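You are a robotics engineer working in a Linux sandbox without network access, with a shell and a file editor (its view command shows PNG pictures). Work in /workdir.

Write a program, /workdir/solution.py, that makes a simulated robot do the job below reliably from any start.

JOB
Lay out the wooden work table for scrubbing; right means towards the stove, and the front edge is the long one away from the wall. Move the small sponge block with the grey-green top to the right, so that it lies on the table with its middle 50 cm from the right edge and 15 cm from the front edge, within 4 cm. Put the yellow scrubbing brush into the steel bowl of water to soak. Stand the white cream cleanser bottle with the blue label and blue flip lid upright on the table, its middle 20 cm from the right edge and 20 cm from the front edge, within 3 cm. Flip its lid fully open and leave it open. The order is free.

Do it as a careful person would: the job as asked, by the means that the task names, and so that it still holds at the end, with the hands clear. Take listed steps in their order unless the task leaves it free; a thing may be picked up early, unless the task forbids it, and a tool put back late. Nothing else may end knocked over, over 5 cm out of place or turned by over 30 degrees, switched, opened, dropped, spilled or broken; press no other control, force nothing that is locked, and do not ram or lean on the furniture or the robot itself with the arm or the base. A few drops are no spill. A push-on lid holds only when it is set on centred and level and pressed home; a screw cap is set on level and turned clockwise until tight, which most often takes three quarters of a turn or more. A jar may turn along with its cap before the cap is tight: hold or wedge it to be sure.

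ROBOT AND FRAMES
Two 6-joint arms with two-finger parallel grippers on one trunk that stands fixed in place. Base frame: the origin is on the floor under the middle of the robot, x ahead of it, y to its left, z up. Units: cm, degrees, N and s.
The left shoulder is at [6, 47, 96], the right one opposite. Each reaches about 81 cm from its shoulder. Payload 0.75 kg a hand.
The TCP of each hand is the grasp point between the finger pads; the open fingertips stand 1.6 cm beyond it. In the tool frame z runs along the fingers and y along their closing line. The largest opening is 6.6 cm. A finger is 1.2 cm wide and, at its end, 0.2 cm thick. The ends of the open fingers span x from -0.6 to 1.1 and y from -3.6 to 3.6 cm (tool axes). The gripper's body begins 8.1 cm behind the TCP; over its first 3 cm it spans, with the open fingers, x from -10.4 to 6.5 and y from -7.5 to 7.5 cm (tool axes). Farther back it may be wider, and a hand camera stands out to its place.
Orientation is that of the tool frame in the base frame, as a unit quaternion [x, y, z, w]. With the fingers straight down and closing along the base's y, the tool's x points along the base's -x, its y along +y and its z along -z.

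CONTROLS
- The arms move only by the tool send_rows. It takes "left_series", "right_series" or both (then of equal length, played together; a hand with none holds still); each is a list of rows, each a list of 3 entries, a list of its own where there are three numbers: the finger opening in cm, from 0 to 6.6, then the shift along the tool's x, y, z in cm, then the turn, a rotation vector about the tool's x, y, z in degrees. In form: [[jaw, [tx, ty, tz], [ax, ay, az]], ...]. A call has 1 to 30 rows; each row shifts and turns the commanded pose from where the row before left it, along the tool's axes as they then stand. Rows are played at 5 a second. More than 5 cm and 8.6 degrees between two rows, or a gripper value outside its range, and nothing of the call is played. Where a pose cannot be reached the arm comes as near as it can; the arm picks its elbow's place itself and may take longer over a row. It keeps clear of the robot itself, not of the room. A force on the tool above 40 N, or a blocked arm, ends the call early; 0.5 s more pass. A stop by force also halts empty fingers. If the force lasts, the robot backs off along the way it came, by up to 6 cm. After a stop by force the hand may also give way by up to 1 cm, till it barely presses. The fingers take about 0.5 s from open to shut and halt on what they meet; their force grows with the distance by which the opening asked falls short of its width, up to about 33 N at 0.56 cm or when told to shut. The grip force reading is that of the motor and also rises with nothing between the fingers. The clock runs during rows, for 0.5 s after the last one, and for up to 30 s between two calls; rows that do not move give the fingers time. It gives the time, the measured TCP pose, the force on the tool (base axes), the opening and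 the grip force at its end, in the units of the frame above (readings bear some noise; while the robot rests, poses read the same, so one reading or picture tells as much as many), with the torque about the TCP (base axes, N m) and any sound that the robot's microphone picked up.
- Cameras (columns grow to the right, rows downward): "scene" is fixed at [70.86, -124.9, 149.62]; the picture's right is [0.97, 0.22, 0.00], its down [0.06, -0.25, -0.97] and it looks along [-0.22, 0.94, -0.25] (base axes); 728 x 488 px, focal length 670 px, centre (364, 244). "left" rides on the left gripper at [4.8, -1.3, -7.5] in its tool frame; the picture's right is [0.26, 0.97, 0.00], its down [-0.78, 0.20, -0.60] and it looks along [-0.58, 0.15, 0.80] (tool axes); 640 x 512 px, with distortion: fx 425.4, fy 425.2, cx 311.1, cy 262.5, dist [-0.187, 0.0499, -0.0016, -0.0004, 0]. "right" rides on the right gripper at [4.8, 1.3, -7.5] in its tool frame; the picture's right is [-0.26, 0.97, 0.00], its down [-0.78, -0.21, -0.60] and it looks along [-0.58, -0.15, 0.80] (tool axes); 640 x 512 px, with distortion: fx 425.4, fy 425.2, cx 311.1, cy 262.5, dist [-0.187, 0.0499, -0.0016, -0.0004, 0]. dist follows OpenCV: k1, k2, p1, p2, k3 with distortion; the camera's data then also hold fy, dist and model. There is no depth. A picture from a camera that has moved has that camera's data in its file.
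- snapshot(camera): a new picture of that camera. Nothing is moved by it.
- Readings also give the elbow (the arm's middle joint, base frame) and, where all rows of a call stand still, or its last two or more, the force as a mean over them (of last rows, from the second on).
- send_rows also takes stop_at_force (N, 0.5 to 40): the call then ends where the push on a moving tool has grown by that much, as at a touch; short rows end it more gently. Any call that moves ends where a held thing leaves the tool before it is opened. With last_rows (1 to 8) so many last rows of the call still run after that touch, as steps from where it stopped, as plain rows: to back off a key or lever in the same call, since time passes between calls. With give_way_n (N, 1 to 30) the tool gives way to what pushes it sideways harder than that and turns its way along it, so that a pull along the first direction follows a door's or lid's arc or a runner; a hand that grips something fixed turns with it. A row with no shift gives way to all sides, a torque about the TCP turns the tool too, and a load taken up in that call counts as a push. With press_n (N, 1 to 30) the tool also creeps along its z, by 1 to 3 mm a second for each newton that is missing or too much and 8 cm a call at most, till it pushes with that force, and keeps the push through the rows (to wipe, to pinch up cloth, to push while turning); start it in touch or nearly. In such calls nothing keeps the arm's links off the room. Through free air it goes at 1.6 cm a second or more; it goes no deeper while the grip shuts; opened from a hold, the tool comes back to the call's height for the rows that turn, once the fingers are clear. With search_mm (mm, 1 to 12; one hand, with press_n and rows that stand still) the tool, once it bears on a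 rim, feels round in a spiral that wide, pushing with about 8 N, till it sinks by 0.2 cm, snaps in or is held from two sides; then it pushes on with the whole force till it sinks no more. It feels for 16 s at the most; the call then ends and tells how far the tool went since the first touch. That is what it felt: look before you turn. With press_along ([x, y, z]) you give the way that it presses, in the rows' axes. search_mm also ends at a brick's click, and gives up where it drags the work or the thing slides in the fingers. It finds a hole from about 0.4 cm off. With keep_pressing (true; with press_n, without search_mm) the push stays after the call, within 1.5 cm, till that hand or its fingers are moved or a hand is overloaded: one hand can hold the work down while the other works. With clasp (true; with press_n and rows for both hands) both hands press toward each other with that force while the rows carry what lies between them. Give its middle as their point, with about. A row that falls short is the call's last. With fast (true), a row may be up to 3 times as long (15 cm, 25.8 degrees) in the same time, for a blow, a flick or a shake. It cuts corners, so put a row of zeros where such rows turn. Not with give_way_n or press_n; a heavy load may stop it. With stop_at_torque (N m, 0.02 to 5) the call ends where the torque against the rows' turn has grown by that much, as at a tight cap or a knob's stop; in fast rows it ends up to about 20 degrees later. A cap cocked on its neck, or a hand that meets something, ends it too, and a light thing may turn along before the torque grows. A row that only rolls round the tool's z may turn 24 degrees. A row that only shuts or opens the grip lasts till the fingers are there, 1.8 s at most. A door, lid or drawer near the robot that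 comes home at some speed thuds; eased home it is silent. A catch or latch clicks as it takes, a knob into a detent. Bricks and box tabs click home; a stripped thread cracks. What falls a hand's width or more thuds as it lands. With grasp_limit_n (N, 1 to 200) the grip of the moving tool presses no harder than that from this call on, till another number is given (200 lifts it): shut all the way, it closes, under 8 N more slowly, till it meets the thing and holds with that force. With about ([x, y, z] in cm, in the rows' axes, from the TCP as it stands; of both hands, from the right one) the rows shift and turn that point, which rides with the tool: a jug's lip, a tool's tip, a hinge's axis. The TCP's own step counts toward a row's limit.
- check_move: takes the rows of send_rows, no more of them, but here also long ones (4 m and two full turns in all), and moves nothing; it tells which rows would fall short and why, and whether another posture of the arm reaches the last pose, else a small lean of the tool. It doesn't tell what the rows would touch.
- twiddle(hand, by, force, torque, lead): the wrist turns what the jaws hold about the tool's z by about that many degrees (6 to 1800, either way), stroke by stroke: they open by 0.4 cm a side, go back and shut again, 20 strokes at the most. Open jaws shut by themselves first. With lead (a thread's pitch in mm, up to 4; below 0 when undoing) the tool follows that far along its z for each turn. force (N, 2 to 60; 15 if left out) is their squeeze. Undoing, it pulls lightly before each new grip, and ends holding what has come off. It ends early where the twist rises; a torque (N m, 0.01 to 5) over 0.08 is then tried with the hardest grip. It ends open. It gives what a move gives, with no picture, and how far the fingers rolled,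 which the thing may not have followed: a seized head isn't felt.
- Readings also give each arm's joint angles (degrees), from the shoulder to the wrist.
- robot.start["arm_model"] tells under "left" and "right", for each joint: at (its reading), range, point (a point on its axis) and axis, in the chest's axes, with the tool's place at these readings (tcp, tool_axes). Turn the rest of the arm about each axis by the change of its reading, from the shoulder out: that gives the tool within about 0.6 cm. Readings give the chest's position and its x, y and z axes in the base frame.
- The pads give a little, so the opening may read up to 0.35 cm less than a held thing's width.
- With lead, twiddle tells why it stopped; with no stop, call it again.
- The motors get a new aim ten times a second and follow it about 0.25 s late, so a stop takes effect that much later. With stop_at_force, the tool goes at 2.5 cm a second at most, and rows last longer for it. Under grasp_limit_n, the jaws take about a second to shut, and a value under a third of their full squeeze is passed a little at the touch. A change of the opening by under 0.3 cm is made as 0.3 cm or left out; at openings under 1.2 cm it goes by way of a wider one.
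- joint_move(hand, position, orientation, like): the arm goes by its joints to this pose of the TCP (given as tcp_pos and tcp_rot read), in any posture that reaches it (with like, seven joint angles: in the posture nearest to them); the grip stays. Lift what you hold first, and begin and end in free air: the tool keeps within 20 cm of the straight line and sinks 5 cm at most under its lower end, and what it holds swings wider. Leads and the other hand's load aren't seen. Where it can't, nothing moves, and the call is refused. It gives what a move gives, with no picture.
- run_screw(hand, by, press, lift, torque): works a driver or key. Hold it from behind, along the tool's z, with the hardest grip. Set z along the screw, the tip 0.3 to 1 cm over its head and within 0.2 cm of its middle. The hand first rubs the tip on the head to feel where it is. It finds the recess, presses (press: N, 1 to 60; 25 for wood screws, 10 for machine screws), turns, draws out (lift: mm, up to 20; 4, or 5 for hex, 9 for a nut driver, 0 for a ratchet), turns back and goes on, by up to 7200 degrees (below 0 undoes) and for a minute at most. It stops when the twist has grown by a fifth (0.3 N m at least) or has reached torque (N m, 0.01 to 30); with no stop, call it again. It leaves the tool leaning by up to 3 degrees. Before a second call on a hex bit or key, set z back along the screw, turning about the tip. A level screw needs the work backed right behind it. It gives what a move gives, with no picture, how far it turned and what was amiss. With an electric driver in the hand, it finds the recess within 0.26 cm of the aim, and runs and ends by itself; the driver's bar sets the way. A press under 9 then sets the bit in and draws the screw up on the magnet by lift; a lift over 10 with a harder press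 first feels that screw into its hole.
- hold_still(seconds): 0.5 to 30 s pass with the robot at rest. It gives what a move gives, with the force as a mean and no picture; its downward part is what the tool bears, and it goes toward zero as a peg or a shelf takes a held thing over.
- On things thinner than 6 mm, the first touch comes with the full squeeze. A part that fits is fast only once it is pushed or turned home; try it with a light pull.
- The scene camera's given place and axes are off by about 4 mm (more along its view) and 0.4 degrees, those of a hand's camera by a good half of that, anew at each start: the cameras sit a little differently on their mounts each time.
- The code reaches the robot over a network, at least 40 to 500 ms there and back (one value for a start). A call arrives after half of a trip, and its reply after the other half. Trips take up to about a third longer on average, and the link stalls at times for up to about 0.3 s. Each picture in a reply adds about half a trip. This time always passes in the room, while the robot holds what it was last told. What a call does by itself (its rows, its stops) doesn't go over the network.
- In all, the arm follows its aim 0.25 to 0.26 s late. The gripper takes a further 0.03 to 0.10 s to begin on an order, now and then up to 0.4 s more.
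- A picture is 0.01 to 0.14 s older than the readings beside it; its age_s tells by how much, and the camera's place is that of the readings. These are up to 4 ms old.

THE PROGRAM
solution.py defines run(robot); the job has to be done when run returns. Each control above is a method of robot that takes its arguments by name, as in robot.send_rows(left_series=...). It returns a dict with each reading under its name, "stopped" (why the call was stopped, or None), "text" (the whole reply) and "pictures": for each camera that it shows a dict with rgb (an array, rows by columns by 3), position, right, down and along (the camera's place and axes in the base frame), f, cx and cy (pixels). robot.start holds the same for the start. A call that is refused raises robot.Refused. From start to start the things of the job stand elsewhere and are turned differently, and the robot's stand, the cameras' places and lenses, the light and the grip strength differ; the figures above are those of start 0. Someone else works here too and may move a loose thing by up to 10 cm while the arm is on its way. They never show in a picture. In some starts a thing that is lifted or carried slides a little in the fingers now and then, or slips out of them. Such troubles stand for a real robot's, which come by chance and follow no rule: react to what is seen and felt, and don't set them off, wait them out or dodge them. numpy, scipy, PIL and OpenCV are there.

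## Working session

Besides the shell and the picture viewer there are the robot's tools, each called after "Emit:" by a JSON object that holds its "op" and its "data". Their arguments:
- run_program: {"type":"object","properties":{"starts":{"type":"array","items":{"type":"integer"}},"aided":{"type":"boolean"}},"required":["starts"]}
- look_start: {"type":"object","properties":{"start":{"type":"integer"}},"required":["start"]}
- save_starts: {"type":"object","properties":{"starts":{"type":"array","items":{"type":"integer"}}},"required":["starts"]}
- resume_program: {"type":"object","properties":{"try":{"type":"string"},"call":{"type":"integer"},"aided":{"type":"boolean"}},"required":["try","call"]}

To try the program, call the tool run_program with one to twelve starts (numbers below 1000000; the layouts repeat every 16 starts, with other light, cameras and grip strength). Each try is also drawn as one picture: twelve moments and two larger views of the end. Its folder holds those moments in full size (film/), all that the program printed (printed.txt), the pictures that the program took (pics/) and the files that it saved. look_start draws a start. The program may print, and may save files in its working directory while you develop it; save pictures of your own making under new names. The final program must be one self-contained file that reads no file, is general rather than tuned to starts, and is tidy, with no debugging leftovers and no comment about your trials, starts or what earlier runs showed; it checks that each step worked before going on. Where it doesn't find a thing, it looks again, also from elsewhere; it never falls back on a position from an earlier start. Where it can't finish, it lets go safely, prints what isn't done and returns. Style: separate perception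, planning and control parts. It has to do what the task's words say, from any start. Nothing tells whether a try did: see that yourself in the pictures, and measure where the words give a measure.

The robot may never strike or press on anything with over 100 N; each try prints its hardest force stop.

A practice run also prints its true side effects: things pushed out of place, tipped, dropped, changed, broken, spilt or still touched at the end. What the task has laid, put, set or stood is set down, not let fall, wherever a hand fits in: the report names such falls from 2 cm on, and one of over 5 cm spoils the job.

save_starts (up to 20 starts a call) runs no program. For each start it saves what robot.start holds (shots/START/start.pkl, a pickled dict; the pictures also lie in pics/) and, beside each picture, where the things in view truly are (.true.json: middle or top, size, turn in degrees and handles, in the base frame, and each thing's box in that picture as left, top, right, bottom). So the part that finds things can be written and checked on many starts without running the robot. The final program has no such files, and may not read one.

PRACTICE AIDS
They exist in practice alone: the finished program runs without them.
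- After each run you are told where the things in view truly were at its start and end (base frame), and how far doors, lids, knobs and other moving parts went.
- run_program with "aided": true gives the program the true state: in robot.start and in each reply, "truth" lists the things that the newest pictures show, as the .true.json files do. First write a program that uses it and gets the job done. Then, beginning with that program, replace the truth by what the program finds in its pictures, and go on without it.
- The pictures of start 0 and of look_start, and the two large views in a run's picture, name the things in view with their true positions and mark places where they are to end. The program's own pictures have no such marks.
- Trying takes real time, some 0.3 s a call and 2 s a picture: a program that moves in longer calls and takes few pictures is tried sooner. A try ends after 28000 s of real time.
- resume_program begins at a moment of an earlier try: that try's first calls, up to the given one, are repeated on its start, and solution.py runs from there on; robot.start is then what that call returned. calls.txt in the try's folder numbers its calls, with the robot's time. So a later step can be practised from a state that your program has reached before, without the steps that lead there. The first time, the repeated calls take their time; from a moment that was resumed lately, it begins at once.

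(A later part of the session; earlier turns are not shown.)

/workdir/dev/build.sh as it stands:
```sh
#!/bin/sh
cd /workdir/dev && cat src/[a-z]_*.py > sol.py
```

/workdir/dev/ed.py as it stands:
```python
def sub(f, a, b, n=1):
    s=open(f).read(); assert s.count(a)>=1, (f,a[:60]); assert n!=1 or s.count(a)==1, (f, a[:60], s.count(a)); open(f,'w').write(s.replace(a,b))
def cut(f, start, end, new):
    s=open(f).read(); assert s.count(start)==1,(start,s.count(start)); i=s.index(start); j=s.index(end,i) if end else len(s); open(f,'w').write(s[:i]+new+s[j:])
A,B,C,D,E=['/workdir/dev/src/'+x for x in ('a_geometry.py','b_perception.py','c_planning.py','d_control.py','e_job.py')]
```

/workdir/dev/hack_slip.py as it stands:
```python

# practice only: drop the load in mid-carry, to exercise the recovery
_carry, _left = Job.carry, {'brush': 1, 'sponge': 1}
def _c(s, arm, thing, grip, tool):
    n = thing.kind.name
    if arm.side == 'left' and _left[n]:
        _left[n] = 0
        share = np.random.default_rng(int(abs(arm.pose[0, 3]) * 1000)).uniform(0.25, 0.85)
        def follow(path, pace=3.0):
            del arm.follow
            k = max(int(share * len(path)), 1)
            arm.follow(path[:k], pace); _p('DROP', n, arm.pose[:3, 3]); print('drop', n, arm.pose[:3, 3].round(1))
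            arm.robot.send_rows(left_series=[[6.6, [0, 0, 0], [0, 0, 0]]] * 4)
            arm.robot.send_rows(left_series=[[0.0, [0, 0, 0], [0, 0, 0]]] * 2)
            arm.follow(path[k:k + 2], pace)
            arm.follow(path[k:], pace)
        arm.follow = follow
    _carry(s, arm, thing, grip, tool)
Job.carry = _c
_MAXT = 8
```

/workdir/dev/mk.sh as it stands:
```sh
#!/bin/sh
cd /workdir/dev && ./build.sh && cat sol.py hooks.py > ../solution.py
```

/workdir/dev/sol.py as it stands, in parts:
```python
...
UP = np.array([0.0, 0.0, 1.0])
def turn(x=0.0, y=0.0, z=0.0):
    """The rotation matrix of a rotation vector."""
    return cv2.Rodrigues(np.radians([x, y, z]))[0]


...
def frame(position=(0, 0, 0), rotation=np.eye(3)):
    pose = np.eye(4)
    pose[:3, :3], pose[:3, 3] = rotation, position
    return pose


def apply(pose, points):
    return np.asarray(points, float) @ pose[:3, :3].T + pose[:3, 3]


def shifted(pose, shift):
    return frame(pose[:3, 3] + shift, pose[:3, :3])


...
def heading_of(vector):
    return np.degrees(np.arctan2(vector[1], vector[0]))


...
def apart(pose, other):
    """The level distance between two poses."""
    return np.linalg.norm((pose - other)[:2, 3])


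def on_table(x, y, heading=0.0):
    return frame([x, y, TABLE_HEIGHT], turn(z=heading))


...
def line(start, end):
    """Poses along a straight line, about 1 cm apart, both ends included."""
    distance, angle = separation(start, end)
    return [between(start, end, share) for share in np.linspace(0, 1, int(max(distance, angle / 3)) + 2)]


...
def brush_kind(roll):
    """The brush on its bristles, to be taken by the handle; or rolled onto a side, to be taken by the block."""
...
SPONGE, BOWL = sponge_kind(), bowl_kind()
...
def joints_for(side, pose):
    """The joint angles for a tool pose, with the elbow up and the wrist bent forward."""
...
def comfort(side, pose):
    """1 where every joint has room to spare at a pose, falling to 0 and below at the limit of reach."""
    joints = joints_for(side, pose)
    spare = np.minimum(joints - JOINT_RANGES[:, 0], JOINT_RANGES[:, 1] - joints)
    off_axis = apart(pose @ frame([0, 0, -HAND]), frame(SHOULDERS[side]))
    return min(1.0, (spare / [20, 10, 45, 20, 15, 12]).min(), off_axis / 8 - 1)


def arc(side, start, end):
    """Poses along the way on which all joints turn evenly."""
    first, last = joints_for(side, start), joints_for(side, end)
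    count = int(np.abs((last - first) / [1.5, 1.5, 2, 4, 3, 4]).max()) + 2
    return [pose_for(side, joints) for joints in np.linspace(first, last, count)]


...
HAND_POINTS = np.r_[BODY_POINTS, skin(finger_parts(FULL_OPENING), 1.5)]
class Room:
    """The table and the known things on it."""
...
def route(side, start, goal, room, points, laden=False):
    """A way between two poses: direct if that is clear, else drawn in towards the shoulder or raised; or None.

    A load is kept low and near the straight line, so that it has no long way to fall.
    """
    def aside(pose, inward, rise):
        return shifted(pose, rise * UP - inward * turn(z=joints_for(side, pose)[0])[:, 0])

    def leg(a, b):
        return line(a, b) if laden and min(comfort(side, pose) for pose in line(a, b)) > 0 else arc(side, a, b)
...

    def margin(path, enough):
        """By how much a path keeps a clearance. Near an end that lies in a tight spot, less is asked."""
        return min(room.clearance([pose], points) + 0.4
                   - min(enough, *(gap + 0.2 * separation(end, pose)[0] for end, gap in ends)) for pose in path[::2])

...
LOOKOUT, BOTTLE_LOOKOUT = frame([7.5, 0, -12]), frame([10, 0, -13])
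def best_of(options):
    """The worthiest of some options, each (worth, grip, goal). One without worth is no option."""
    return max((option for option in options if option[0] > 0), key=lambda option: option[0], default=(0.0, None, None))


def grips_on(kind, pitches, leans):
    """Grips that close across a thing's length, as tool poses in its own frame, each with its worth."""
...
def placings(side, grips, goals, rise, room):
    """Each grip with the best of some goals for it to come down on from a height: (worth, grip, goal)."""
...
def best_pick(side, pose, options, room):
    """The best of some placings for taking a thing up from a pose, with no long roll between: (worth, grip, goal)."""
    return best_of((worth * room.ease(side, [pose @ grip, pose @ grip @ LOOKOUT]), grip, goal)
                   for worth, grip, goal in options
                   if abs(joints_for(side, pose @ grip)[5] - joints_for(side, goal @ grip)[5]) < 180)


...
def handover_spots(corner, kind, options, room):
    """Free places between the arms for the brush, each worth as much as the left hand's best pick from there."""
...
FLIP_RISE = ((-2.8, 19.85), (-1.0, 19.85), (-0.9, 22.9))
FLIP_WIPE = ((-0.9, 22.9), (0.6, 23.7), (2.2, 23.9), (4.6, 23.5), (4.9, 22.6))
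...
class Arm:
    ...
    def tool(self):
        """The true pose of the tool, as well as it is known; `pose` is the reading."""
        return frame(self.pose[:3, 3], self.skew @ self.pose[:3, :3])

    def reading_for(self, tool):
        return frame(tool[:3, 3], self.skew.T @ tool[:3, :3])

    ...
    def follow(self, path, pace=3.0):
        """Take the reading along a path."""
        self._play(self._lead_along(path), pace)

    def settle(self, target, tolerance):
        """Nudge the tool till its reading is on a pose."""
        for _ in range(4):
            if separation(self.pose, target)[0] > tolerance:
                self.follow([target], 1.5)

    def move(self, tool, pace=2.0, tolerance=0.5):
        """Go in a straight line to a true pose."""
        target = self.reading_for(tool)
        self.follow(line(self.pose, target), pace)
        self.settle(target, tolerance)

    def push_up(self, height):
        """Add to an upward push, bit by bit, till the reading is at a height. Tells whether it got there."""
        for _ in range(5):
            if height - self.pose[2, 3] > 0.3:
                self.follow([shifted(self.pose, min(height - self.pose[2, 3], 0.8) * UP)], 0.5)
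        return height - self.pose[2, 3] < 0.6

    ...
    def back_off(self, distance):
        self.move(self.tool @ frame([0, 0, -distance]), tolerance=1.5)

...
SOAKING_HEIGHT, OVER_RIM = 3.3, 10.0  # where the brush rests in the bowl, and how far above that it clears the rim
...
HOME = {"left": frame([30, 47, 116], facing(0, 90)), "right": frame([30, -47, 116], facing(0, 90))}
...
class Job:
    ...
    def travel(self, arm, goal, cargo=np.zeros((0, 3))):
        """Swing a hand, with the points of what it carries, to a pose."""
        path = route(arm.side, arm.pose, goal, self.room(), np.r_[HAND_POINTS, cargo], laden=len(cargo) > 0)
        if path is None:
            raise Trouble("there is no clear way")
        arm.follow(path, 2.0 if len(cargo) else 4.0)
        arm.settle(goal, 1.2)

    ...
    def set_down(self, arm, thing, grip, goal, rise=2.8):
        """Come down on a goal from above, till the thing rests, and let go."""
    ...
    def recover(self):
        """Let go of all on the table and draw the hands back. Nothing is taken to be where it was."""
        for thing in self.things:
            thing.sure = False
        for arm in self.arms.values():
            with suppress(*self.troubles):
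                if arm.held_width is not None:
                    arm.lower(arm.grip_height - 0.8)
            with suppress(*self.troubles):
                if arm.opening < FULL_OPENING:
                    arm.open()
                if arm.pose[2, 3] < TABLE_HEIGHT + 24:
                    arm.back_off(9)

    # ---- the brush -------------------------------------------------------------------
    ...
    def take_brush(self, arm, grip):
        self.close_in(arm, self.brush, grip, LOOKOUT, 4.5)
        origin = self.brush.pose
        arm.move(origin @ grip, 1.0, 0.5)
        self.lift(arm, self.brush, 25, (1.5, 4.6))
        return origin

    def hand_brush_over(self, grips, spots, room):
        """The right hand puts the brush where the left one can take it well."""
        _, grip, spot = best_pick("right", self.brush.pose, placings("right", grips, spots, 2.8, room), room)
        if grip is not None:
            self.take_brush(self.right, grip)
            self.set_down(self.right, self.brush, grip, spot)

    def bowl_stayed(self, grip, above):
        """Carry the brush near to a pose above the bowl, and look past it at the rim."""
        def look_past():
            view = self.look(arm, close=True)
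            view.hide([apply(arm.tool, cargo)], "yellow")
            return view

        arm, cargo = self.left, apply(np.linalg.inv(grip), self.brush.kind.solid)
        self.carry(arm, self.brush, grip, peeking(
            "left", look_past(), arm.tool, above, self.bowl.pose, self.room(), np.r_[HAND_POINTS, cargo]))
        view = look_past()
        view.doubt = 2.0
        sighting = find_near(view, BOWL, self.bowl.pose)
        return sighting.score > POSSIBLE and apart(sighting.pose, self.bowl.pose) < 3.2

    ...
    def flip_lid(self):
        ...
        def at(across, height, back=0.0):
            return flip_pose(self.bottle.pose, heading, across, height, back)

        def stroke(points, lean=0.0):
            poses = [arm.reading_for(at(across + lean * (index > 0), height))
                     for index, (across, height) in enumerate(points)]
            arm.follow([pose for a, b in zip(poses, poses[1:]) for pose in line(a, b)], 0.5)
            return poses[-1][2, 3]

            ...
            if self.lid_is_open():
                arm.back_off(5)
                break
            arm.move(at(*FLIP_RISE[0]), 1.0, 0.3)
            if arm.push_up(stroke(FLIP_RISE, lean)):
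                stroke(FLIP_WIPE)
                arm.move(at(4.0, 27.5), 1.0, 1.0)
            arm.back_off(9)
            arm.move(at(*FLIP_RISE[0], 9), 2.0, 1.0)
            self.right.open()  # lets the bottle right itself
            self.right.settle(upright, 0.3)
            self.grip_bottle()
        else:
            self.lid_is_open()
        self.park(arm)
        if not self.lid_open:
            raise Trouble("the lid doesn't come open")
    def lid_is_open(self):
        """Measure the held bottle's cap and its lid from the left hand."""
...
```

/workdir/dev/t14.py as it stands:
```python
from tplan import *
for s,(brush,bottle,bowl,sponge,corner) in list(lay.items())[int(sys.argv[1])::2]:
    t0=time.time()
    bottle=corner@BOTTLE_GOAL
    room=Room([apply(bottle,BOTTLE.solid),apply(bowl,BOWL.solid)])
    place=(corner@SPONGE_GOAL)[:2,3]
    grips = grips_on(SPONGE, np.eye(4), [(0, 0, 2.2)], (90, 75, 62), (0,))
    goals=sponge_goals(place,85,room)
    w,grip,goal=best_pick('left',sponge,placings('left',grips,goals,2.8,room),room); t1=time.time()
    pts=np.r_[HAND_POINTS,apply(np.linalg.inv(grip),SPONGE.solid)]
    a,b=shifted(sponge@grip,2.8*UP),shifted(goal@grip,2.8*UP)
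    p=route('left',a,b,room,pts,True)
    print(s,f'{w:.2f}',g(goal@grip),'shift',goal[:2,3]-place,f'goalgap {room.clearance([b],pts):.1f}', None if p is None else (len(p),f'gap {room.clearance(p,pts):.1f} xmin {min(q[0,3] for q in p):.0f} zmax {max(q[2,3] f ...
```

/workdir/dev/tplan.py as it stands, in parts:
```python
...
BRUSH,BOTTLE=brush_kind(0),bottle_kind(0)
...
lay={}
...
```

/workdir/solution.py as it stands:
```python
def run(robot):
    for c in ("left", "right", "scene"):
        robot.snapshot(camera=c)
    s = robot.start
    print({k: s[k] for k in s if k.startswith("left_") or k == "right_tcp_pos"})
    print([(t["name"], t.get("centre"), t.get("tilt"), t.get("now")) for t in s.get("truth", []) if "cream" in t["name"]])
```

```bash
cd /workdir/dev; sed -n 1,25p tplan.py | cut -c1-220; cat > t17.py <<'E'
# feasibility of the brush plan for displaced brushes
from tplan import *
import pickle
rng=np.random.default_rng(int(sys.argv[1])); k=brush_kind(0)
LEANS=eval(sys.argv[2]); both=int(sys.argv[3])
grips=grips_on(k,(90,75,60,50,42),LEANS)
res=[]
for s,(brush,bottle,bowl,sponge,corner) in list(lay.items())[int(sys.argv[1])::2]:
    room=Room([apply(bottle,BOTTLE.solid),apply(bowl,BOWL.solid),apply(sponge,SPONGE.solid)])
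    goals=[(w,frame(bowl[:3,3]+(SOAKING_HEIGHT+short)*UP,turn(z=h))) for w,short in ((1.,0.),(.3,2.)) for h in range(0,360,12)]
    t0=time.time(); options=placings("left",grips,goals,OVER_RIM,room); spots=handover_spots(corner,k,options,room)
    moves={sd:placings(sd,grips,spots,2.8,room) for sd in (('right','left') if both else ('right',))}; t1=time.time()
    n=0; out=''
    while n<24:
        a=rng.uniform(0,6.3); r=rng.uniform(6,10)
        if n<8: b=shifted(brush,[r*np.cos(a),r*np.sin(a),0]); tag='S'
        elif n<16: b=shifted(best_of([(w,p,None) for w,p in spots])[1],[r*np.cos(a),r*np.sin(a),0]); tag='H'
        else: b=on_table(rng.uniform(30,50),rng.uniform(0,25),rng.uniform(0,360)); tag='D'
        P=apply(b,k.solid)
        if room.tree.query(P)[0].min()<0.6 or b[0,3]<corner[0,3]+3 or apart(b,bowl)<12 or apart(b,bottle)<5: continue
        n+=1
        w,grip,goal=best_pick('left',b,options,room); side='left'; how='direct'
        if w<0.55*best_of(spots)[0]:
            w2,gr,spot,sd=max(((*best_pick(sd,b,m,room),sd) for sd,m in moves.items()),key=lambda o:o[0])
            if gr is not None and (sd=='right' or w2>w): w,grip,goal,side,how=w2,gr,spot,sd,'over '+sd
        if grip is None: how='NONE'
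        else:
            pts=np.r_[HAND_POINTS,apply(np.linalg.inv(grip),k.solid)]
            if route(side,shifted(b@grip,2.8*UP),shifted(goal@grip,(OVER_RIM if how=='direct' else 2.8)*UP),room,pts,True) is None: how='NOWAY'
            elif route(side,HOME[side],b@grip@LOOKOUT,room,HAND_POINTS) is None: how='NOAPPROACH'
        res.append((tag,how,w))
        if how[0]=='N': out+=f'\n    {tag} {how} w{w:.2f} {b[:2,3]} h{heading_of(b[:,0]):.0f} gap {room.tree.query(P)[0].min():.1f} bowl {apart(b,bowl):.0f} bottle {apart(b,bottle):.0f}'
    print(s,f'{t1-t0:.0f}s',out,flush=True)
from collections import Counter
print(sorted(Counter((t,h) for t,h,_ in res).items()))
E
(timeout 560 python3 t17.py 0 "(0,-12,12,-24,24)" 0 > /tmp/o0 2>&1 & timeout 560 python3 t17.py 1 "(0,-12,12,-24,24)" 0 > /tmp/o1 2>&1; wait); cat /tmp/o0 /tmp/o1
```

```text
from sol import *
BRUSH,BOTTLE=brush_kind(0),bottle_kind(0)
import time,sys
np.set_printoptions(precision=1, suppress=True, linewidth=200)
L="0 (33,-8,-24;54,-2;68,26) 1 (32,-23,17;50,1;60,29) 2 (31,-13,72;47,0;59,22) 3 (49,-20,-113;51,-6;70,20) 4 (40,-14,41;52,-7;66,24) 5 (47,-24,141;50,-2;53,24) 6 (33,-11,-79;52,2;70,21) 7 (39,-22,-155;52,-1;57,30) 8 (37,
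import re
from util import load
def g(T): return f"at {T[:3,3]} h{heading_of(T[:,2]):.0f} p{np.degrees(np.arcsin(-T[2,2])):.0f} camup {T[2,0]:.1f}"
lay={}
for s,body in re.findall(r'(\d+) \(([^)]*)\)',L):
    br,bo,bw=[[float(x) for x in p.split(',')] for p in body.split(';')]
    d,t=load(int(s)); sp=t['white scrub sponge']['centre'] if 'white scrub sponge' in t else [41,48.5]
    lay[int(s)]=(on_table(*br),on_table(*bo),on_table(*bw),on_table(*sp[:2],85),on_table(sp[0]-17,sp[1]-86))
if __name__=='__main__':
  for s,(brush,bottle,bowl,sponge,corner) in lay.items():
    t0=time.time()
    room=Room([apply(bottle,BOTTLE.solid),apply(bowl,BOWL.solid),apply(sponge,SPONGE.solid)])
    grips = grips_on(BRUSH, np.eye(4), [(-1, 0, 7), (-3.6, 0, 6.9), (1.6, 0, 7)], (90, 75, 60, 50, 42), (0, -12, 12, -24, 24))
    goals = [(1.0, frame(bowl[:3,3] + SOAKING_HEIGHT * UP, turn(z=h))) for h in range(0, 360, 12)]
    options = placings("left", grips, goals, OVER_RIM, room); t1=time.time()
    w,grip,goal=best_pick('left',brush,options,room)
    out=f'{s} corner {corner[:2,3]} grips {len(grips)} opts {len(options)} best {max(o[0] for o in options):.2f} direct {w:.2f}'
    spots=handover_spots(corner,np.eye(4),options,room)
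    if w<0.55*best_of(spots)[0]:
        w,gr,spot=best_pick('right',brush,placings('right',grips,spots,2.8,room),room)
0 10s 
2 11s 
    H NOWAY w0.48 [ 39.3 -13.2] h-65 gap 7.3 bowl 40 bottle 15
    H NOWAY w0.55 [ 38.6 -12.5] h-65 gap 7.6 bowl 40 bottle 15
    H NOWAY w0.46 [ 32.1 -18.4] h-65 gap 16.2 bowl 49 bottle 24
    D NOWAY w0.01 [49.2  9.2] h-161 gap 0.7 bowl 16 bottle 9
    D NONE w0.00 [47.6 12.8] h124 gap 2.4 bowl 15 bottle 13
4 7s 
6 7s 
    S NOWAY w0.17 [41.6 -8.8] h-79 gap 7.5 bowl 41 bottle 15
    S NOWAY w0.18 [ 40.4 -11. ] h-79 gap 9.2 bowl 44 bottle 17
    H NOWAY w0.20 [ 37.  -17.1] h-43 gap 17.8 bowl 50 bottle 24
    H NOWAY w0.22 [ 43.2 -13.7] h-43 gap 11.3 bowl 44 bottle 18
    H NOWAY w0.21 [ 35.7 -16.9] h-43 gap 18.5 bowl 51 bottle 25
    H NOWAY w0.24 [ 44.4 -12.3] h-43 gap 9.4 bowl 42 bottle 16
8 12s 
10 8s 
12 10s 
    D NOWAY w0.44 [47.8  1.9] h3 gap 1.7 bowl 19 bottle 11
14 15s 
    D NOWAY w0.57 [43.   6.9] h-88 gap 2.6 bowl 18 bottle 14
    D NOWAY w0.69 [45.6  6.8] h-156 gap 1.9 bowl 17 bottle 11
[(('D', 'NONE'), 1), (('D', 'NOWAY'), 4), (('D', 'direct'), 44), (('D', 'over right'), 15), (('H', 'NOWAY'), 7), (('H', 'direct'), 50), (('H', 'over right'), 7), (('S', 'NOWAY'), 2), (('S', 'direct'), 20), (('S', 'over right'), 42)]
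1 12s 
3 7s 
    H NOWAY w0.23 [ 45.4 -11.5] h-43 gap 1.3 bowl 40 bottle 8
5 15s 
    D NOWAY w0.64 [45.1  8.4] h48 gap 1.5 bowl 17 bottle 12
    D NOWAY w0.81 [40.  10.6] h-153 gap 2.2 bowl 19 bottle 16
7 15s 
9 9s 
    H NOWAY w0.52 [ 37.3 -14.5] h-65 gap 9.3 bowl 49 bottle 17
    H NOWAY w0.50 [ 37.7 -14.9] h-65 gap 9.1 bowl 49 bottle 17
11 13s 
    D NONE w0.00 [40.8  9.2] h-48 gap 1.0 bowl 15 bottle 12
13 11s 
15 9s 
[(('D', 'NONE'), 1), (('D', 'NOWAY'), 2), (('D', 'direct'), 57), (('D', 'over right'), 4), (('H', 'NOWAY'), 3), (('H', 'direct'), 56), (('H', 'over right'), 5), (('S', 'direct'), 5), (('S', 'over right'), 59)]
```

```bash
cd /workdir/dev; python3 - <<'E'
from ed import *
cut(C,'''    """A way between two poses''','''    def margin(''','''    """A way between two poses: direct if that is clear, else drawn in, drawn back or raised; or None.

    A load is kept low and near the straight line, so that it has no long way to fall.
    """
    def aside(pose, inward, back, rise):
        return shifted(pose, [-back, 0, rise] - inward * turn(z=joints_for(side, pose)[0])[:, 0])

    def leg(a, b):
        return line(a, b) if laden and min(comfort(side, pose) for pose in line(a, b)) > 0 else arc(side, a, b)

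    def ways():
        for back, rise, inward in itertools.product((0, 7, 14), (0, 6, 14, 24), (0, 5, 10) if laden else (0, 8, 16)):
            stops = [start, aside(start, inward, back, rise), aside(goal, inward, back, rise), goal]
            if not (back or rise or inward) or min(comfort(side, pose) for pose in stops[1:3]) > 0.15:
                yield [pose for a, b in zip(stops, stops[1:]) for pose in leg(a, b)]

''')
E
./build.sh; sed -i 's/^        res.append/        res.append/' t17.py; (timeout 560 python3 t17.py 0 "(0,-12,12,-24,24,-36,36)" 1 > /tmp/o0 2>&1 & timeout 560 python3 t17.py 1 "(0,-12,12,-24,24,-36,36)" 1 > /tmp/o1 2>&1; wait); cat /tmp/o0 /tmp/o1
```

```text
0 20s 
2 17s 
4 11s 
6 12s 
8 19s 
10 16s 
12 19s 
14 26s 
[(('D', 'direct'), 41), (('D', 'over left'), 18), (('D', 'over right'), 5), (('H', 'direct'), 57), (('H', 'over right'), 7), (('S', 'direct'), 22), (('S', 'over right'), 42)]
1 21s 
3 9s 
5 22s 
7 24s 
9 17s 
11 21s 
13 21s 
15 17s 
[(('D', 'direct'), 50), (('D', 'over left'), 12), (('D', 'over right'), 2), (('H', 'direct'), 59), (('H', 'over right'), 5), (('S', 'direct'), 5), (('S', 'over right'), 59)]
```

```bash
cd /workdir/dev; (timeout 560 python3 t17.py 0 "(0,-12,12,-24,24)" 1 > /tmp/o0 2>&1 & timeout 560 python3 t17.py 1 "(0,-12,12,-24,24)" 1 > /tmp/o1 2>&1; wait); cat /tmp/o0 /tmp/o1 | grep -v "^[0-9]* [0-9]*s $"
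```

```text
    D NONE w0.00 [47.6 12.8] h124 gap 2.4 bowl 15 bottle 13
[(('D', 'NONE'), 1), (('D', 'direct'), 40), (('D', 'over left'), 18), (('D', 'over right'), 5), (('H', 'direct'), 57), (('H', 'over right'), 7), (('S', 'direct'), 22), (('S', 'over right'), 42)]
    D NONE w0.00 [40.8  9.2] h-48 gap 1.0 bowl 15 bottle 12
[(('D', 'NONE'), 1), (('D', 'direct'), 50), (('D', 'over left'), 11), (('D', 'over right'), 2), (('H', 'direct'), 59), (('H', 'over left'), 1), (('H', 'over right'), 4), (('S', 'direct'), 5), (('S', 'over right'), 59)]
```

```bash
cd /workdir/dev; python3 - <<'E'
from ed import *
cut(E,'''    def hand_brush_over(''','''    def bowl_stayed(''','''    def hand_brush_over(self, grips, spots, room):
        """The hand that can do it best puts the brush where the left one can take it well."""
        picks = {side: best_pick(side, self.brush.pose, placings(side, grips, spots, 2.8, room), room)
                 for side in self.arms}
        side = max(picks, key=lambda side: picks[side][0])
        _, grip, spot = picks[side]
        if grip is not None:
            self.take_brush(self.arms[side], grip)
            self.set_down(self.arms[side], self.brush, grip, spot)

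''')
cut(E,'''        def stroke(points''','''            arm.back_off(9)
            arm.move(at(*FLIP''','''        def stroke(points):
            poses = [arm.reading_for(at(*point)) for point in points]
            arm.follow([pose for a, b in zip(poses, poses[1:]) for pose in line(a, b)], 0.5)
            return poses[-1][2, 3]

        arm, upright, rise = self.left, self.right.pose, np.array(FLIP_RISE)
        opposite = heading_of(self.right.tool[:3, 2]) - 180
        heading = np.clip(-85, opposite - 18, opposite + 18)
        self.travel(arm, at(*rise[0], 9))
        arm.skew = np.eye(3)
        for _ in range(3):
            if self.lid_is_open():
                break
            arm.move(at(*rise[0], 4.5), 1.5, 0.4)
            if self.lid_is_open():
                arm.back_off(5)
                break
            arm.move(at(*rise[0]), 1.0, 0.3)
            if arm.push_up(stroke(rise)):
                stroke(FLIP_WIPE)
                arm.move(at(4.0, 27.5), 1.0, 1.0)
                rise[1:, 0] += 0.3  # should it have missed the tab, the next stroke leans in harder
            else:
                arm.move(at(*rise[0]), 1.0, 1.0)
                rise[:2, 1] += 0.3  # should it have caught under the collar, the next one begins higher
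''')
sub(E,"arm.move(at(*FLIP_RISE[0], 9), 2.0, 1.0)","arm.move(at(*rise[0], 9), 2.0, 1.0)")
sub(D,'''        for _ in range(5):
            if height - self.pose''','''        for _ in range(4):
            if height - self.pose''')
E
./build.sh; awk 'length>120 {print FILENAME":"FNR": "length}' src/*.py; sed -n '/def flip_lid/,/def lid_is_open/p' sol.py
cat > t18.py <<'E'
from tplan import *
k=brush_kind(0); grips=grips_on(k,(90,75,60,50,42),(0,-12,12,-24,24))
for s,(b,bottle,bowl,sponge,corner) in list(lay.items())[int(sys.argv[1])::2]:
    room=Room([apply(bottle,BOTTLE.solid),apply(bowl,BOWL.solid),apply(sponge,SPONGE.solid)])
    goals=[(w,frame(bowl[:3,3]+(SOAKING_HEIGHT+short)*UP,turn(z=h))) for w,short in ((1.,0.),(.3,2.)) for h in range(0,360,12)]
    options=placings("left",grips,goals,OVER_RIM,room); spots=handover_spots(corner,k,options,room)
    print(s,'direct %.2f thr %.2f'%(best_pick('left',b,options,room)[0],.55*best_of(spots)[0]),[f"{sd} {best_pick(sd,b,placings(sd,grips,spots,2.8,room),room)[0]:.2f}" for sd in ('left','right')],flush=True)
E
(python3 t18.py 0 > /tmp/o0 2>&1 & python3 t18.py 1 > /tmp/o1 2>&1; wait); cat /tmp/o0 /tmp/o1
```

```text
    def flip_lid(self):
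        """With the bottle held, one finger of the left hand rises under the tab and wipes the lid over."""
        def at(across, height, back=0.0):
            return flip_pose(self.bottle.pose, heading, across, height, back)

        def stroke(points):
            poses = [arm.reading_for(at(*point)) for point in points]
            arm.follow([pose for a, b in zip(poses, poses[1:]) for pose in line(a, b)], 0.5)
            return poses[-1][2, 3]

        arm, upright, rise = self.left, self.right.pose, np.array(FLIP_RISE)
        opposite = heading_of(self.right.tool[:3, 2]) - 180
        heading = np.clip(-85, opposite - 18, opposite + 18)
        self.travel(arm, at(*rise[0], 9))
        arm.skew = np.eye(3)
        for _ in range(3):
            if self.lid_is_open():
                break
            arm.move(at(*rise[0], 4.5), 1.5, 0.4)
            if self.lid_is_open():
                arm.back_off(5)
                break
            arm.move(at(*rise[0]), 1.0, 0.3)
            if arm.push_up(stroke(rise)):
                stroke(FLIP_WIPE)
                arm.move(at(4.0, 27.5), 1.0, 1.0)
                rise[1:, 0] += 0.3  # should it have missed the tab, the next stroke leans in harder
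            else:
                arm.move(at(*rise[0]), 1.0, 1.0)
                rise[:2, 1] += 0.3  # should it have caught under the collar, the next one begins higher
            arm.back_off(9)
            arm.move(at(*rise[0], 9), 2.0, 1.0)
            self.right.open()  # lets the bottle right itself
            self.right.settle(upright, 0.3)
            self.grip_bottle()
        else:
            self.lid_is_open()
        self.park(arm)
        if not self.lid_open:
            raise Trouble("the lid doesn't come open")

    def lid_is_open(self):
0 direct 0.41 thr 0.23 ['left 0.33', 'right 0.35']
2 direct 0.51 thr 0.41 ['left 0.43', 'right 0.74']
4 direct 0.00 thr 0.25 ['left 0.00', 'right 0.40']
6 direct 0.18 thr 0.16 ['left 0.25', 'right 0.28']
8 direct 0.00 thr 0.42 ['left 0.00', 'right 0.77']
10 direct 0.05 thr 0.18 ['left 0.14', 'right 0.31']
12 direct 0.00 thr 0.27 ['left 0.00', 'right 0.40']
14 direct 0.88 thr 0.48 ['left 0.77', 'right 0.62']
1 direct 0.00 thr 0.44 ['left 0.00', 'right 0.79']
3 direct 0.00 thr 0.15 ['left 0.00', 'right 0.20']
5 direct 0.00 thr 0.48 ['left 0.00', 'right 0.80']
7 direct 0.00 thr 0.48 ['left 0.00', 'right 0.81']
9 direct 0.00 thr 0.39 ['left 0.00', 'right 0.72']
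11 direct 0.58 thr 0.48 ['left 0.51', 'right 0.79']
13 direct 0.00 thr 0.26 ['left 0.00', 'right 0.47']
15 direct 0.00 thr 0.23 ['left 0.00', 'right 0.39']
```

```bash
cd /workdir/dev; sed -i 's/grips_on(SPONGE, np.eye(4), \[(0, 0, 2.2)\], /grips_on(SPONGE, /' t14.py; (python3 t14.py 0 > /tmp/o0 2>&1 & python3 t14.py 1 > /tmp/o1 2>&1; wait); cat /tmp/o0 /tmp/o1 | sed 's/at .*shift/shift/'; ./mk.sh; cat hack_slip.py >> ../solution.py
```

```text
0 1.00 shift [0. 0.] goalgap 4.5 (42, 'gap 4.5 xmin 39 zmax 95') 0.9s 0.0s
2 1.00 shift [0. 0.] goalgap 4.5 (47, 'gap 4.5 xmin 36 zmax 95') 1.1s 0.1s
4 0.90 shift [0. 0.] goalgap 4.5 (42, 'gap 3.4 xmin 44 zmax 95') 0.7s 0.0s
6 0.94 shift [0. 0.] goalgap 4.5 (42, 'gap 4.5 xmin 44 zmax 95') 1.0s 0.0s
8 0.91 shift [0. 0.] goalgap 4.5 (47, 'gap 4.0 xmin 36 zmax 95') 1.0s 0.1s
10 0.90 shift [0. 0.] goalgap 4.5 (42, 'gap 4.5 xmin 44 zmax 95') 0.8s 0.0s
12 0.85 shift [0. 0.] goalgap 3.9 (47, 'gap 3.9 xmin 41 zmax 95') 0.8s 0.1s
14 0.78 shift [0. 0.] goalgap 3.1 (54, 'gap 3.1 xmin 31 zmax 95') 1.0s 0.1s
1 1.00 shift [0. 0.] goalgap 4.5 (47, 'gap 4.5 xmin 36 zmax 95') 0.9s 0.1s
3 0.90 shift [0. 0.] goalgap 4.5 (42, 'gap 4.5 xmin 44 zmax 95') 0.8s 0.0s
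5 0.91 shift [0. 0.] goalgap 3.8 (55, 'gap 3.5 xmin 31 zmax 95') 1.0s 0.1s
7 1.00 shift [0. 0.] goalgap 4.5 (47, 'gap 3.2 xmin 36 zmax 95') 0.8s 0.1s
9 1.00 shift [0. 0.] goalgap 4.5 (42, 'gap 4.0 xmin 39 zmax 95') 0.8s 0.0s
11 0.42 shift [-1.3  0. ] goalgap 2.0 (55, 'gap 2.0 xmin 31 zmax 95') 1.1s 0.1s
13 1.00 shift [0. 0.] goalgap 4.5 (42, 'gap 4.5 xmin 39 zmax 95') 1.0s 0.0s
15 0.94 shift [0. 0.] goalgap 4.5 (42, 'gap 4.5 xmin 39 zmax 95') 0.8s 0.0s
```

Emit:
{"op": "run_program", "data": {"starts": [5,12,8,11,14,6], "aided": true}}

```text
start 5: the program ran to its end; ended at 571 s after 239 calls; force stops 0; side effects: none; picture: runs/027_start5/film.png
truly, at the start (base frame, cm): white scrub sponge middle [41.0, 48.5, 91.4]; work table top [61.0, 23.5, 90.0], turned -90.0 degrees; scrubbing brush middle [47.1, -23.8, 94.2], turned 141.0 degrees; steel mixing bowl middle [53.1, 23.5, 95.0], turned 43.0 degrees; cream cleanser middle [49.7, -1.6, 100.3], turned -90.0 degrees; cream cleanser flip lid middle [49.7, -1.6, 111.0], turned to -0.0 degrees (shut 0.0, open 150.0)
truly, at the end (base frame, cm): white scrub sponge middle [39.1, 12.4, 91.4]; work table top [61.0, 23.5, 90.0], turned -90.0 degrees; scrubbing brush middle [53.3, 23.3, 95.2], turned -57.0 degrees; steel mixing bowl middle [53.1, 23.6, 95.0], turned 43.0 degrees; cream cleanser middle [42.5, -17.7, 100.3], turned -52.0 degrees; cream cleanser flip lid middle [45.6, -15.2, 111.4], turned to 150.0 degrees (shut 0.0, open 150.0)
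truly, parts that move: cream cleanser flip lid turns from 0 (shut) to 150 (open) degrees: -0 at the start, -0 to 150 on the way, 150 at the end; cooktop spray trigger turns from 0 (shut) to 24 (open) degrees: -0 at the start, -0 to -0 on the way, -0 at the end; kitchen cleaner spray bottle trigger turns from 0 (shut) to 20 (open) degrees: -0 at the start, -0 to -0 on the way, -0 at the end
drop brush [ 42.4  18.7 114.4]
brush: it slipped out of the fingers
drop sponge [32.4 20.  94.6]
sponge: it slipped out of the fingers
The table is laid out.

start 12: the program ran to its end; ended at 552 s after 226 calls; force stops 0; side effects: none; picture: runs/027_start12/film.png
truly, at the start (base frame, cm): white scrub sponge middle [46.0, 43.5, 91.4]; scrubbing brush middle [53.7, -16.3, 94.2], turned 179.0 degrees; steel mixing bowl middle [61.3, 15.6, 95.0], turned 107.0 degrees; cream cleanser middle [55.8, -5.3, 100.3], turned -90.0 degrees; cream cleanser flip lid middle [55.8, -5.3, 111.0], turned to -0.0 degrees (shut 0.0, open 150.0)
truly, at the end (base frame, cm): white scrub sponge middle [43.6, 7.7, 91.4]; scrubbing brush middle [61.2, 15.7, 97.7], turned -24.0 degrees; steel mixing bowl middle [61.3, 15.6, 95.0], turned 107.0 degrees; cream cleanser middle [47.6, -22.0, 100.3], turned -56.0 degrees; cream cleanser flip lid middle [50.9, -19.8, 111.4], turned to 150.0 degrees (shut 0.0, open 150.0)
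truly, parts that move: cream cleanser flip lid turns from 0 (shut) to 150 (open) degrees: -0 at the start, -0 to 150 on the way, 150 at the end; cooktop spray trigger turns from 0 (shut) to 24 (open) degrees: -0 at the start, -0 to -0 on the way, -0 at the end; right table drawer slides from 0 (shut) to 360 (open) mm: 0 at the start, 0 to 0 on the way, 0 at the end
brush: the brush has moved
drop brush [ 41.3  15.5 111.3]
brush: it slipped out of the fingers
drop sponge [41.8 34.1 95. ]
sponge: it slipped out of the fingers
The table is laid out.

start 8: the program ran to its end; ended at 471 s after 215 calls; force stops 0; side effects: none; picture: runs/027_start8/film.png
truly, at the start (base frame, cm): white scrub sponge middle [41.0, 48.5, 91.4]; scrubbing brush middle [37.2, -15.1, 94.2], turned -116.0 degrees; steel mixing bowl middle [56.6, 19.8, 95.0], turned 67.0 degrees; cream cleanser middle [48.6, -0.2, 100.3], turned -90.0 degrees; cream cleanser flip lid middle [48.6, -0.2, 111.0], turned to -0.0 degrees (shut 0.0, open 150.0); left table drawer middle [48.2, 50.5, 76.7], slid to 0.0 (shut 0.0, open 36.0)
truly, at the end (base frame, cm): white scrub sponge middle [39.8, 14.0, 91.4]; scrubbing brush middle [56.4, 20.1, 97.6], turned -19.0 degrees; steel mixing bowl middle [56.6, 19.8, 95.0], turned 66.0 degrees; cream cleanser middle [44.6, -19.1, 100.3], turned -52.0 degrees; cream cleanser flip lid middle [47.7, -16.7, 111.4], turned to 150.0 degrees (shut 0.0, open 150.0); left table drawer middle [48.2, 50.5, 76.7], slid to 0.0 (shut 0.0, open 36.0)
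truly, parts that move: cream cleanser flip lid turns from 0 (shut) to 150 (open) degrees: -0 at the start, -0 to 150 on the way, 150 at the end; left table drawer slides from 0 (shut) to 360 (open) mm: 0 at the start, 0 to 0 on the way, 0 at the end; cooktop spray trigger turns from 0 (shut) to 24 (open) degrees: -0 at the start, -0 to -0 on the way, -0 at the end; right table drawer slides from 0 (shut) to 360 (open) mm: 0 at the start, 0 to 0 on the way, 0 at the end
drop brush [ 33.8  11.4 113. ]
brush: it slipped out of the fingers
drop sponge [35.2 35.  94.7]
sponge: it slipped out of the fingers
The table is laid out.

start 11: the program ran to its end; ended at 567 s after 248 calls; force stops 0; side effects: none; picture: runs/027_start11/film.png
truly, at the start (base frame, cm): white scrub sponge middle [41.0, 48.5, 91.4]; work table top [61.0, 23.5, 90.0], turned -90.0 degrees; scrubbing brush middle [33.6, -3.6, 94.2], turned -169.0 degrees; steel mixing bowl middle [52.0, 19.4, 95.0], turned -69.0 degrees; cream cleanser middle [49.1, -0.2, 100.3], turned -90.0 degrees; cream cleanser flip lid middle [49.1, -0.2, 111.0], turned to -0.0 degrees (shut 0.0, open 150.0)
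truly, at the end (base frame, cm): white scrub sponge middle [38.7, 10.3, 91.4]; work table top [61.0, 23.5, 90.0], turned -90.0 degrees; scrubbing brush middle [52.0, 19.4, 97.6], turned -32.0 degrees; steel mixing bowl middle [52.0, 19.4, 95.0], turned -70.0 degrees; cream cleanser middle [44.9, -18.8, 100.3], turned -57.0 degrees; cream cleanser flip lid middle [48.2, -16.6, 111.4], turned to 150.0 degrees (shut 0.0, open 150.0)
truly, parts that move: cream cleanser flip lid turns from 0 (shut) to 150 (open) degrees: -0 at the start, -0 to 150 on the way, 150 at the end; right table drawer slides from 0 (shut) to 360 (open) mm: 0 at the start, 0 to 0 on the way, 0 at the end
brush: the brush has moved
drop brush [ 34.5   1.3 107.2]
brush: it slipped out of the fingers
drop sponge [28.5 48.  95.5]
sponge: it slipped out of the fingers
The table is laid out.

start 14: the program ran to its end; ended at 515 s after 214 calls; force stops 0; side effects: none; picture: runs/027_start14/film.png
truly, at the start (base frame, cm): white scrub sponge middle [41.0, 48.5, 91.4]; work table top [61.0, 23.5, 90.0], turned -90.0 degrees; scrubbing brush middle [35.5, -2.7, 94.2], turned -27.0 degrees; steel mixing bowl middle [53.2, 21.6, 95.0], turned 149.0 degrees; cream cleanser middle [53.9, -0.9, 100.3], turned -90.0 degrees; cream cleanser flip lid middle [53.9, -0.9, 111.0], turned to -0.0 degrees (shut 0.0, open 150.0)
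truly, at the end (base frame, cm): white scrub sponge middle [39.1, 12.3, 91.4]; work table top [61.0, 23.5, 90.0], turned -90.0 degrees; scrubbing brush middle [52.1, 21.1, 95.2], turned -88.0 degrees; steel mixing bowl middle [53.2, 21.5, 95.0], turned 149.0 degrees; cream cleanser middle [44.4, -17.5, 100.3], turned -38.0 degrees; cream cleanser flip lid middle [46.9, -14.4, 111.4], turned to 150.0 degrees (shut 0.0, open 150.0)
truly, parts that move: cream cleanser flip lid turns from 0 (shut) to 150 (open) degrees: -0 at the start, -0 to 150 on the way, 150 at the end; cooktop spray trigger turns from 0 (shut) to 24 (open) degrees: -0 at the start, -0 to -0 on the way, -0 at the end; right table drawer slides from 0 (shut) to 360 (open) mm: 0 at the start, 0 to 0 on the way, 0 at the end; left table drawer slides from 0 (shut) to 360 (open) mm: 0 at the start, 0 to 0 on the way, 0 at the end
drop brush [ 43.6  18.3 115.9]
brush: it slipped out of the fingers
drop sponge [31.2 29.8 94.8]
sponge: it slipped out of the fingers
The table is laid out.

start 6: the program ran to its end; ended at 712 s after 304 calls; force stops 0; side effects: none; picture: runs/027_start6/film.png
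truly, at the start (base frame, cm): white scrub sponge middle [46.0, 48.5, 91.4]; scrubbing brush middle [33.4, -10.9, 94.2], turned -79.0 degrees; steel mixing bowl middle [70.0, 20.9, 95.0], turned -65.0 degrees; cream cleanser middle [51.8, 2.0, 100.3], turned -90.0 degrees; cream cleanser flip lid middle [51.8, 2.0, 111.0], turned to -0.0 degrees (shut 0.0, open 150.0)
truly, at the end (base frame, cm): white scrub sponge middle [42.2, 12.2, 91.4]; scrubbing brush middle [17.8, 6.1, 8.8], turned 118.0 degrees; steel mixing bowl middle [70.0, 20.9, 95.0], turned -65.0 degrees; cream cleanser middle [48.7, -18.4, 100.3], turned -56.0 degrees; cream cleanser flip lid middle [51.9, -16.1, 111.4], turned to 150.0 degrees (shut 0.0, open 150.0)
truly, parts that move: cream cleanser flip lid turns from 0 (shut) to 150 (open) degrees: -0 at the start, -0 to 150 on the way, 150 at the end; right table drawer slides from 0 (shut) to 360 (open) mm: 0 at the start, 0 to 0 on the way, 0 at the end; cooktop spray trigger turns from 0 (shut) to 24 (open) degrees: -0 at the start, -0 to -0 on the way, -0 at the end; left table drawer slides from 0 (shut) to 360 (open) mm: 0 at the start, 0 to 0 on the way, 0 at the end
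drop brush [ 35.6  10.9 105.2]
brush: it slipped out of the fingers
brush: the brush is not in sight
brush: the brush is not in sight
brush: the brush is not in sight
brush: the brush is not in sight
drop sponge [43.9 17.  94.4]
sponge: it slipped out of the fingers
brush: the brush is not in sight
brush: the brush is not in sight
CUT OFF at call 304
```

```bash
cd /workdir/runs; grep -B9 -A22 "DROP brush" 027_start6/log.txt | cut -c1-170
```

```text
[21]     left move [ 32.   -3.9 100.6] err [-0.1 -0.1 -0.2] q [ 17.  90. -32.  31.] w 6.6
[22] fit brush 0.95 [33.4 -9.8 90.6] h-81 t0  skew [ 1.8 -3.3 -4.8] true [33.4, -10.9, 94.2] -79.0 tilt 0
[24]     left move [ 32.3  -2.7 100.3] err [-0.1  0.2 -0.3] q [ 16.  94. -38.  30.] w 6.6
[27]     left move [32.8 -6.1 97.2] err [-0.1  0.1 -0.3] q [ 23.  88. -39.  27.] w 6.6
[28]     left close [32.7 -6.1 97.4]  q [ 23.  88. -39.  28.] w 2.3
[30]     left move [ 32.7  -6.2 100.2] err [ 0.  -0.1 -0. ] q [ 21.  85. -34.  32.] w 2.3
[30] == bowl_stayed
[31] peeking [-16.8   6.5   2. ] 30 (0.1s)
[31] route left to [ 49.5  29.4 112.4] n52 gap 4.5 zmax 112 (0.1s)
[32] DROP brush [ 35.6  10.9 105.2]
[34] SOUND heard: thud
[35] TROUBLE it slipped out of the fingers
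[35] == recover
[36]     left open [ 36.4  12.8 105.4]  q [ -5. 110. -36.  37.] w 6.55
[37]     left move [ 33.9  19.  111.5] err [-0.2  0.  -0.1] q [-18. 110. -33.  51.] w 6.55
[37] == brush_soaks
[37] route left to [ 44.  30. 130.] n57 gap 4.5 zmax 130 (0.0s)
[39] detect bowl 0.99 [69.4 21.3 90.1] h2 t0  skew [ 2.4 -0.6  0.8] true [70.0, 20.9, 95.0] -65.0 tilt 0
[39] detect sponge 0.97 [45.1 48.2 90.2] h86 t0  skew [ 2.1 -0.4  0.8] true [46.0, 48.5, 91.4]  tilt 
[39] route left to [ 53.7  27.7 126. ] n16 gap 4.5 zmax 129 (0.0s)
[41] confirm bowl 0.99 [69.6 21.3 90.2] h2 t0 skew [ 2.3 -0.5  0.6] true [70.0, 20.9, 95.0] -65.0 tilt 0
[41] brush_in False (0.0s)
[41] == brush_soaks False 
[41] == soak_brush
[41] route right to [ 38. -22. 130.] n47 gap 4.5 zmax 130 (0.0s)
[43] detect brush 0.07 [ 27.8 -11.4  89.9] h-69 t0  skew [-1.4 -0.7  1.9] true [16.9, -0.7, 13.1] 112.0 tilt 67
[43] detect brush 0.04 [ 25.6 -13.3  90. ] h-63 t0  skew [-1.1 -0.7  1.9] true [16.9, -0.7, 13.1] 112.0 tilt 67
[43] detect brush 0.03 [ 25.6 -13.3  90. ] h115 t0  skew [-1.2 -0.9  1.9] true [16.9, -0.7, 13.1] 112.0 tilt 67
[43] detect bottle 0.93 [50.9  1.5 90.4] h2 t0  skew [-2.2 -2.1  1.9] true [51.8, 2.0, 100.3] -90.0 tilt 0 lid -0.0
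[43] route right to [ 28. -20. 128.] n10 gap 4.5 zmax 130 (0.0s)
[45] detect brush 0.20 [17.4 -9.5 90. ] h125 t0  skew [-0.6 -0.5  2.1] true [16.9, -0.7, 13.1] 111.0 tilt 67
[45] detect brush 0.07 [ 21.  -11.3  90. ] h-84 t0  skew [-0.4 -0.4  2.1] true [16.9, -0.7, 13.1] 111.0 tilt 67
```

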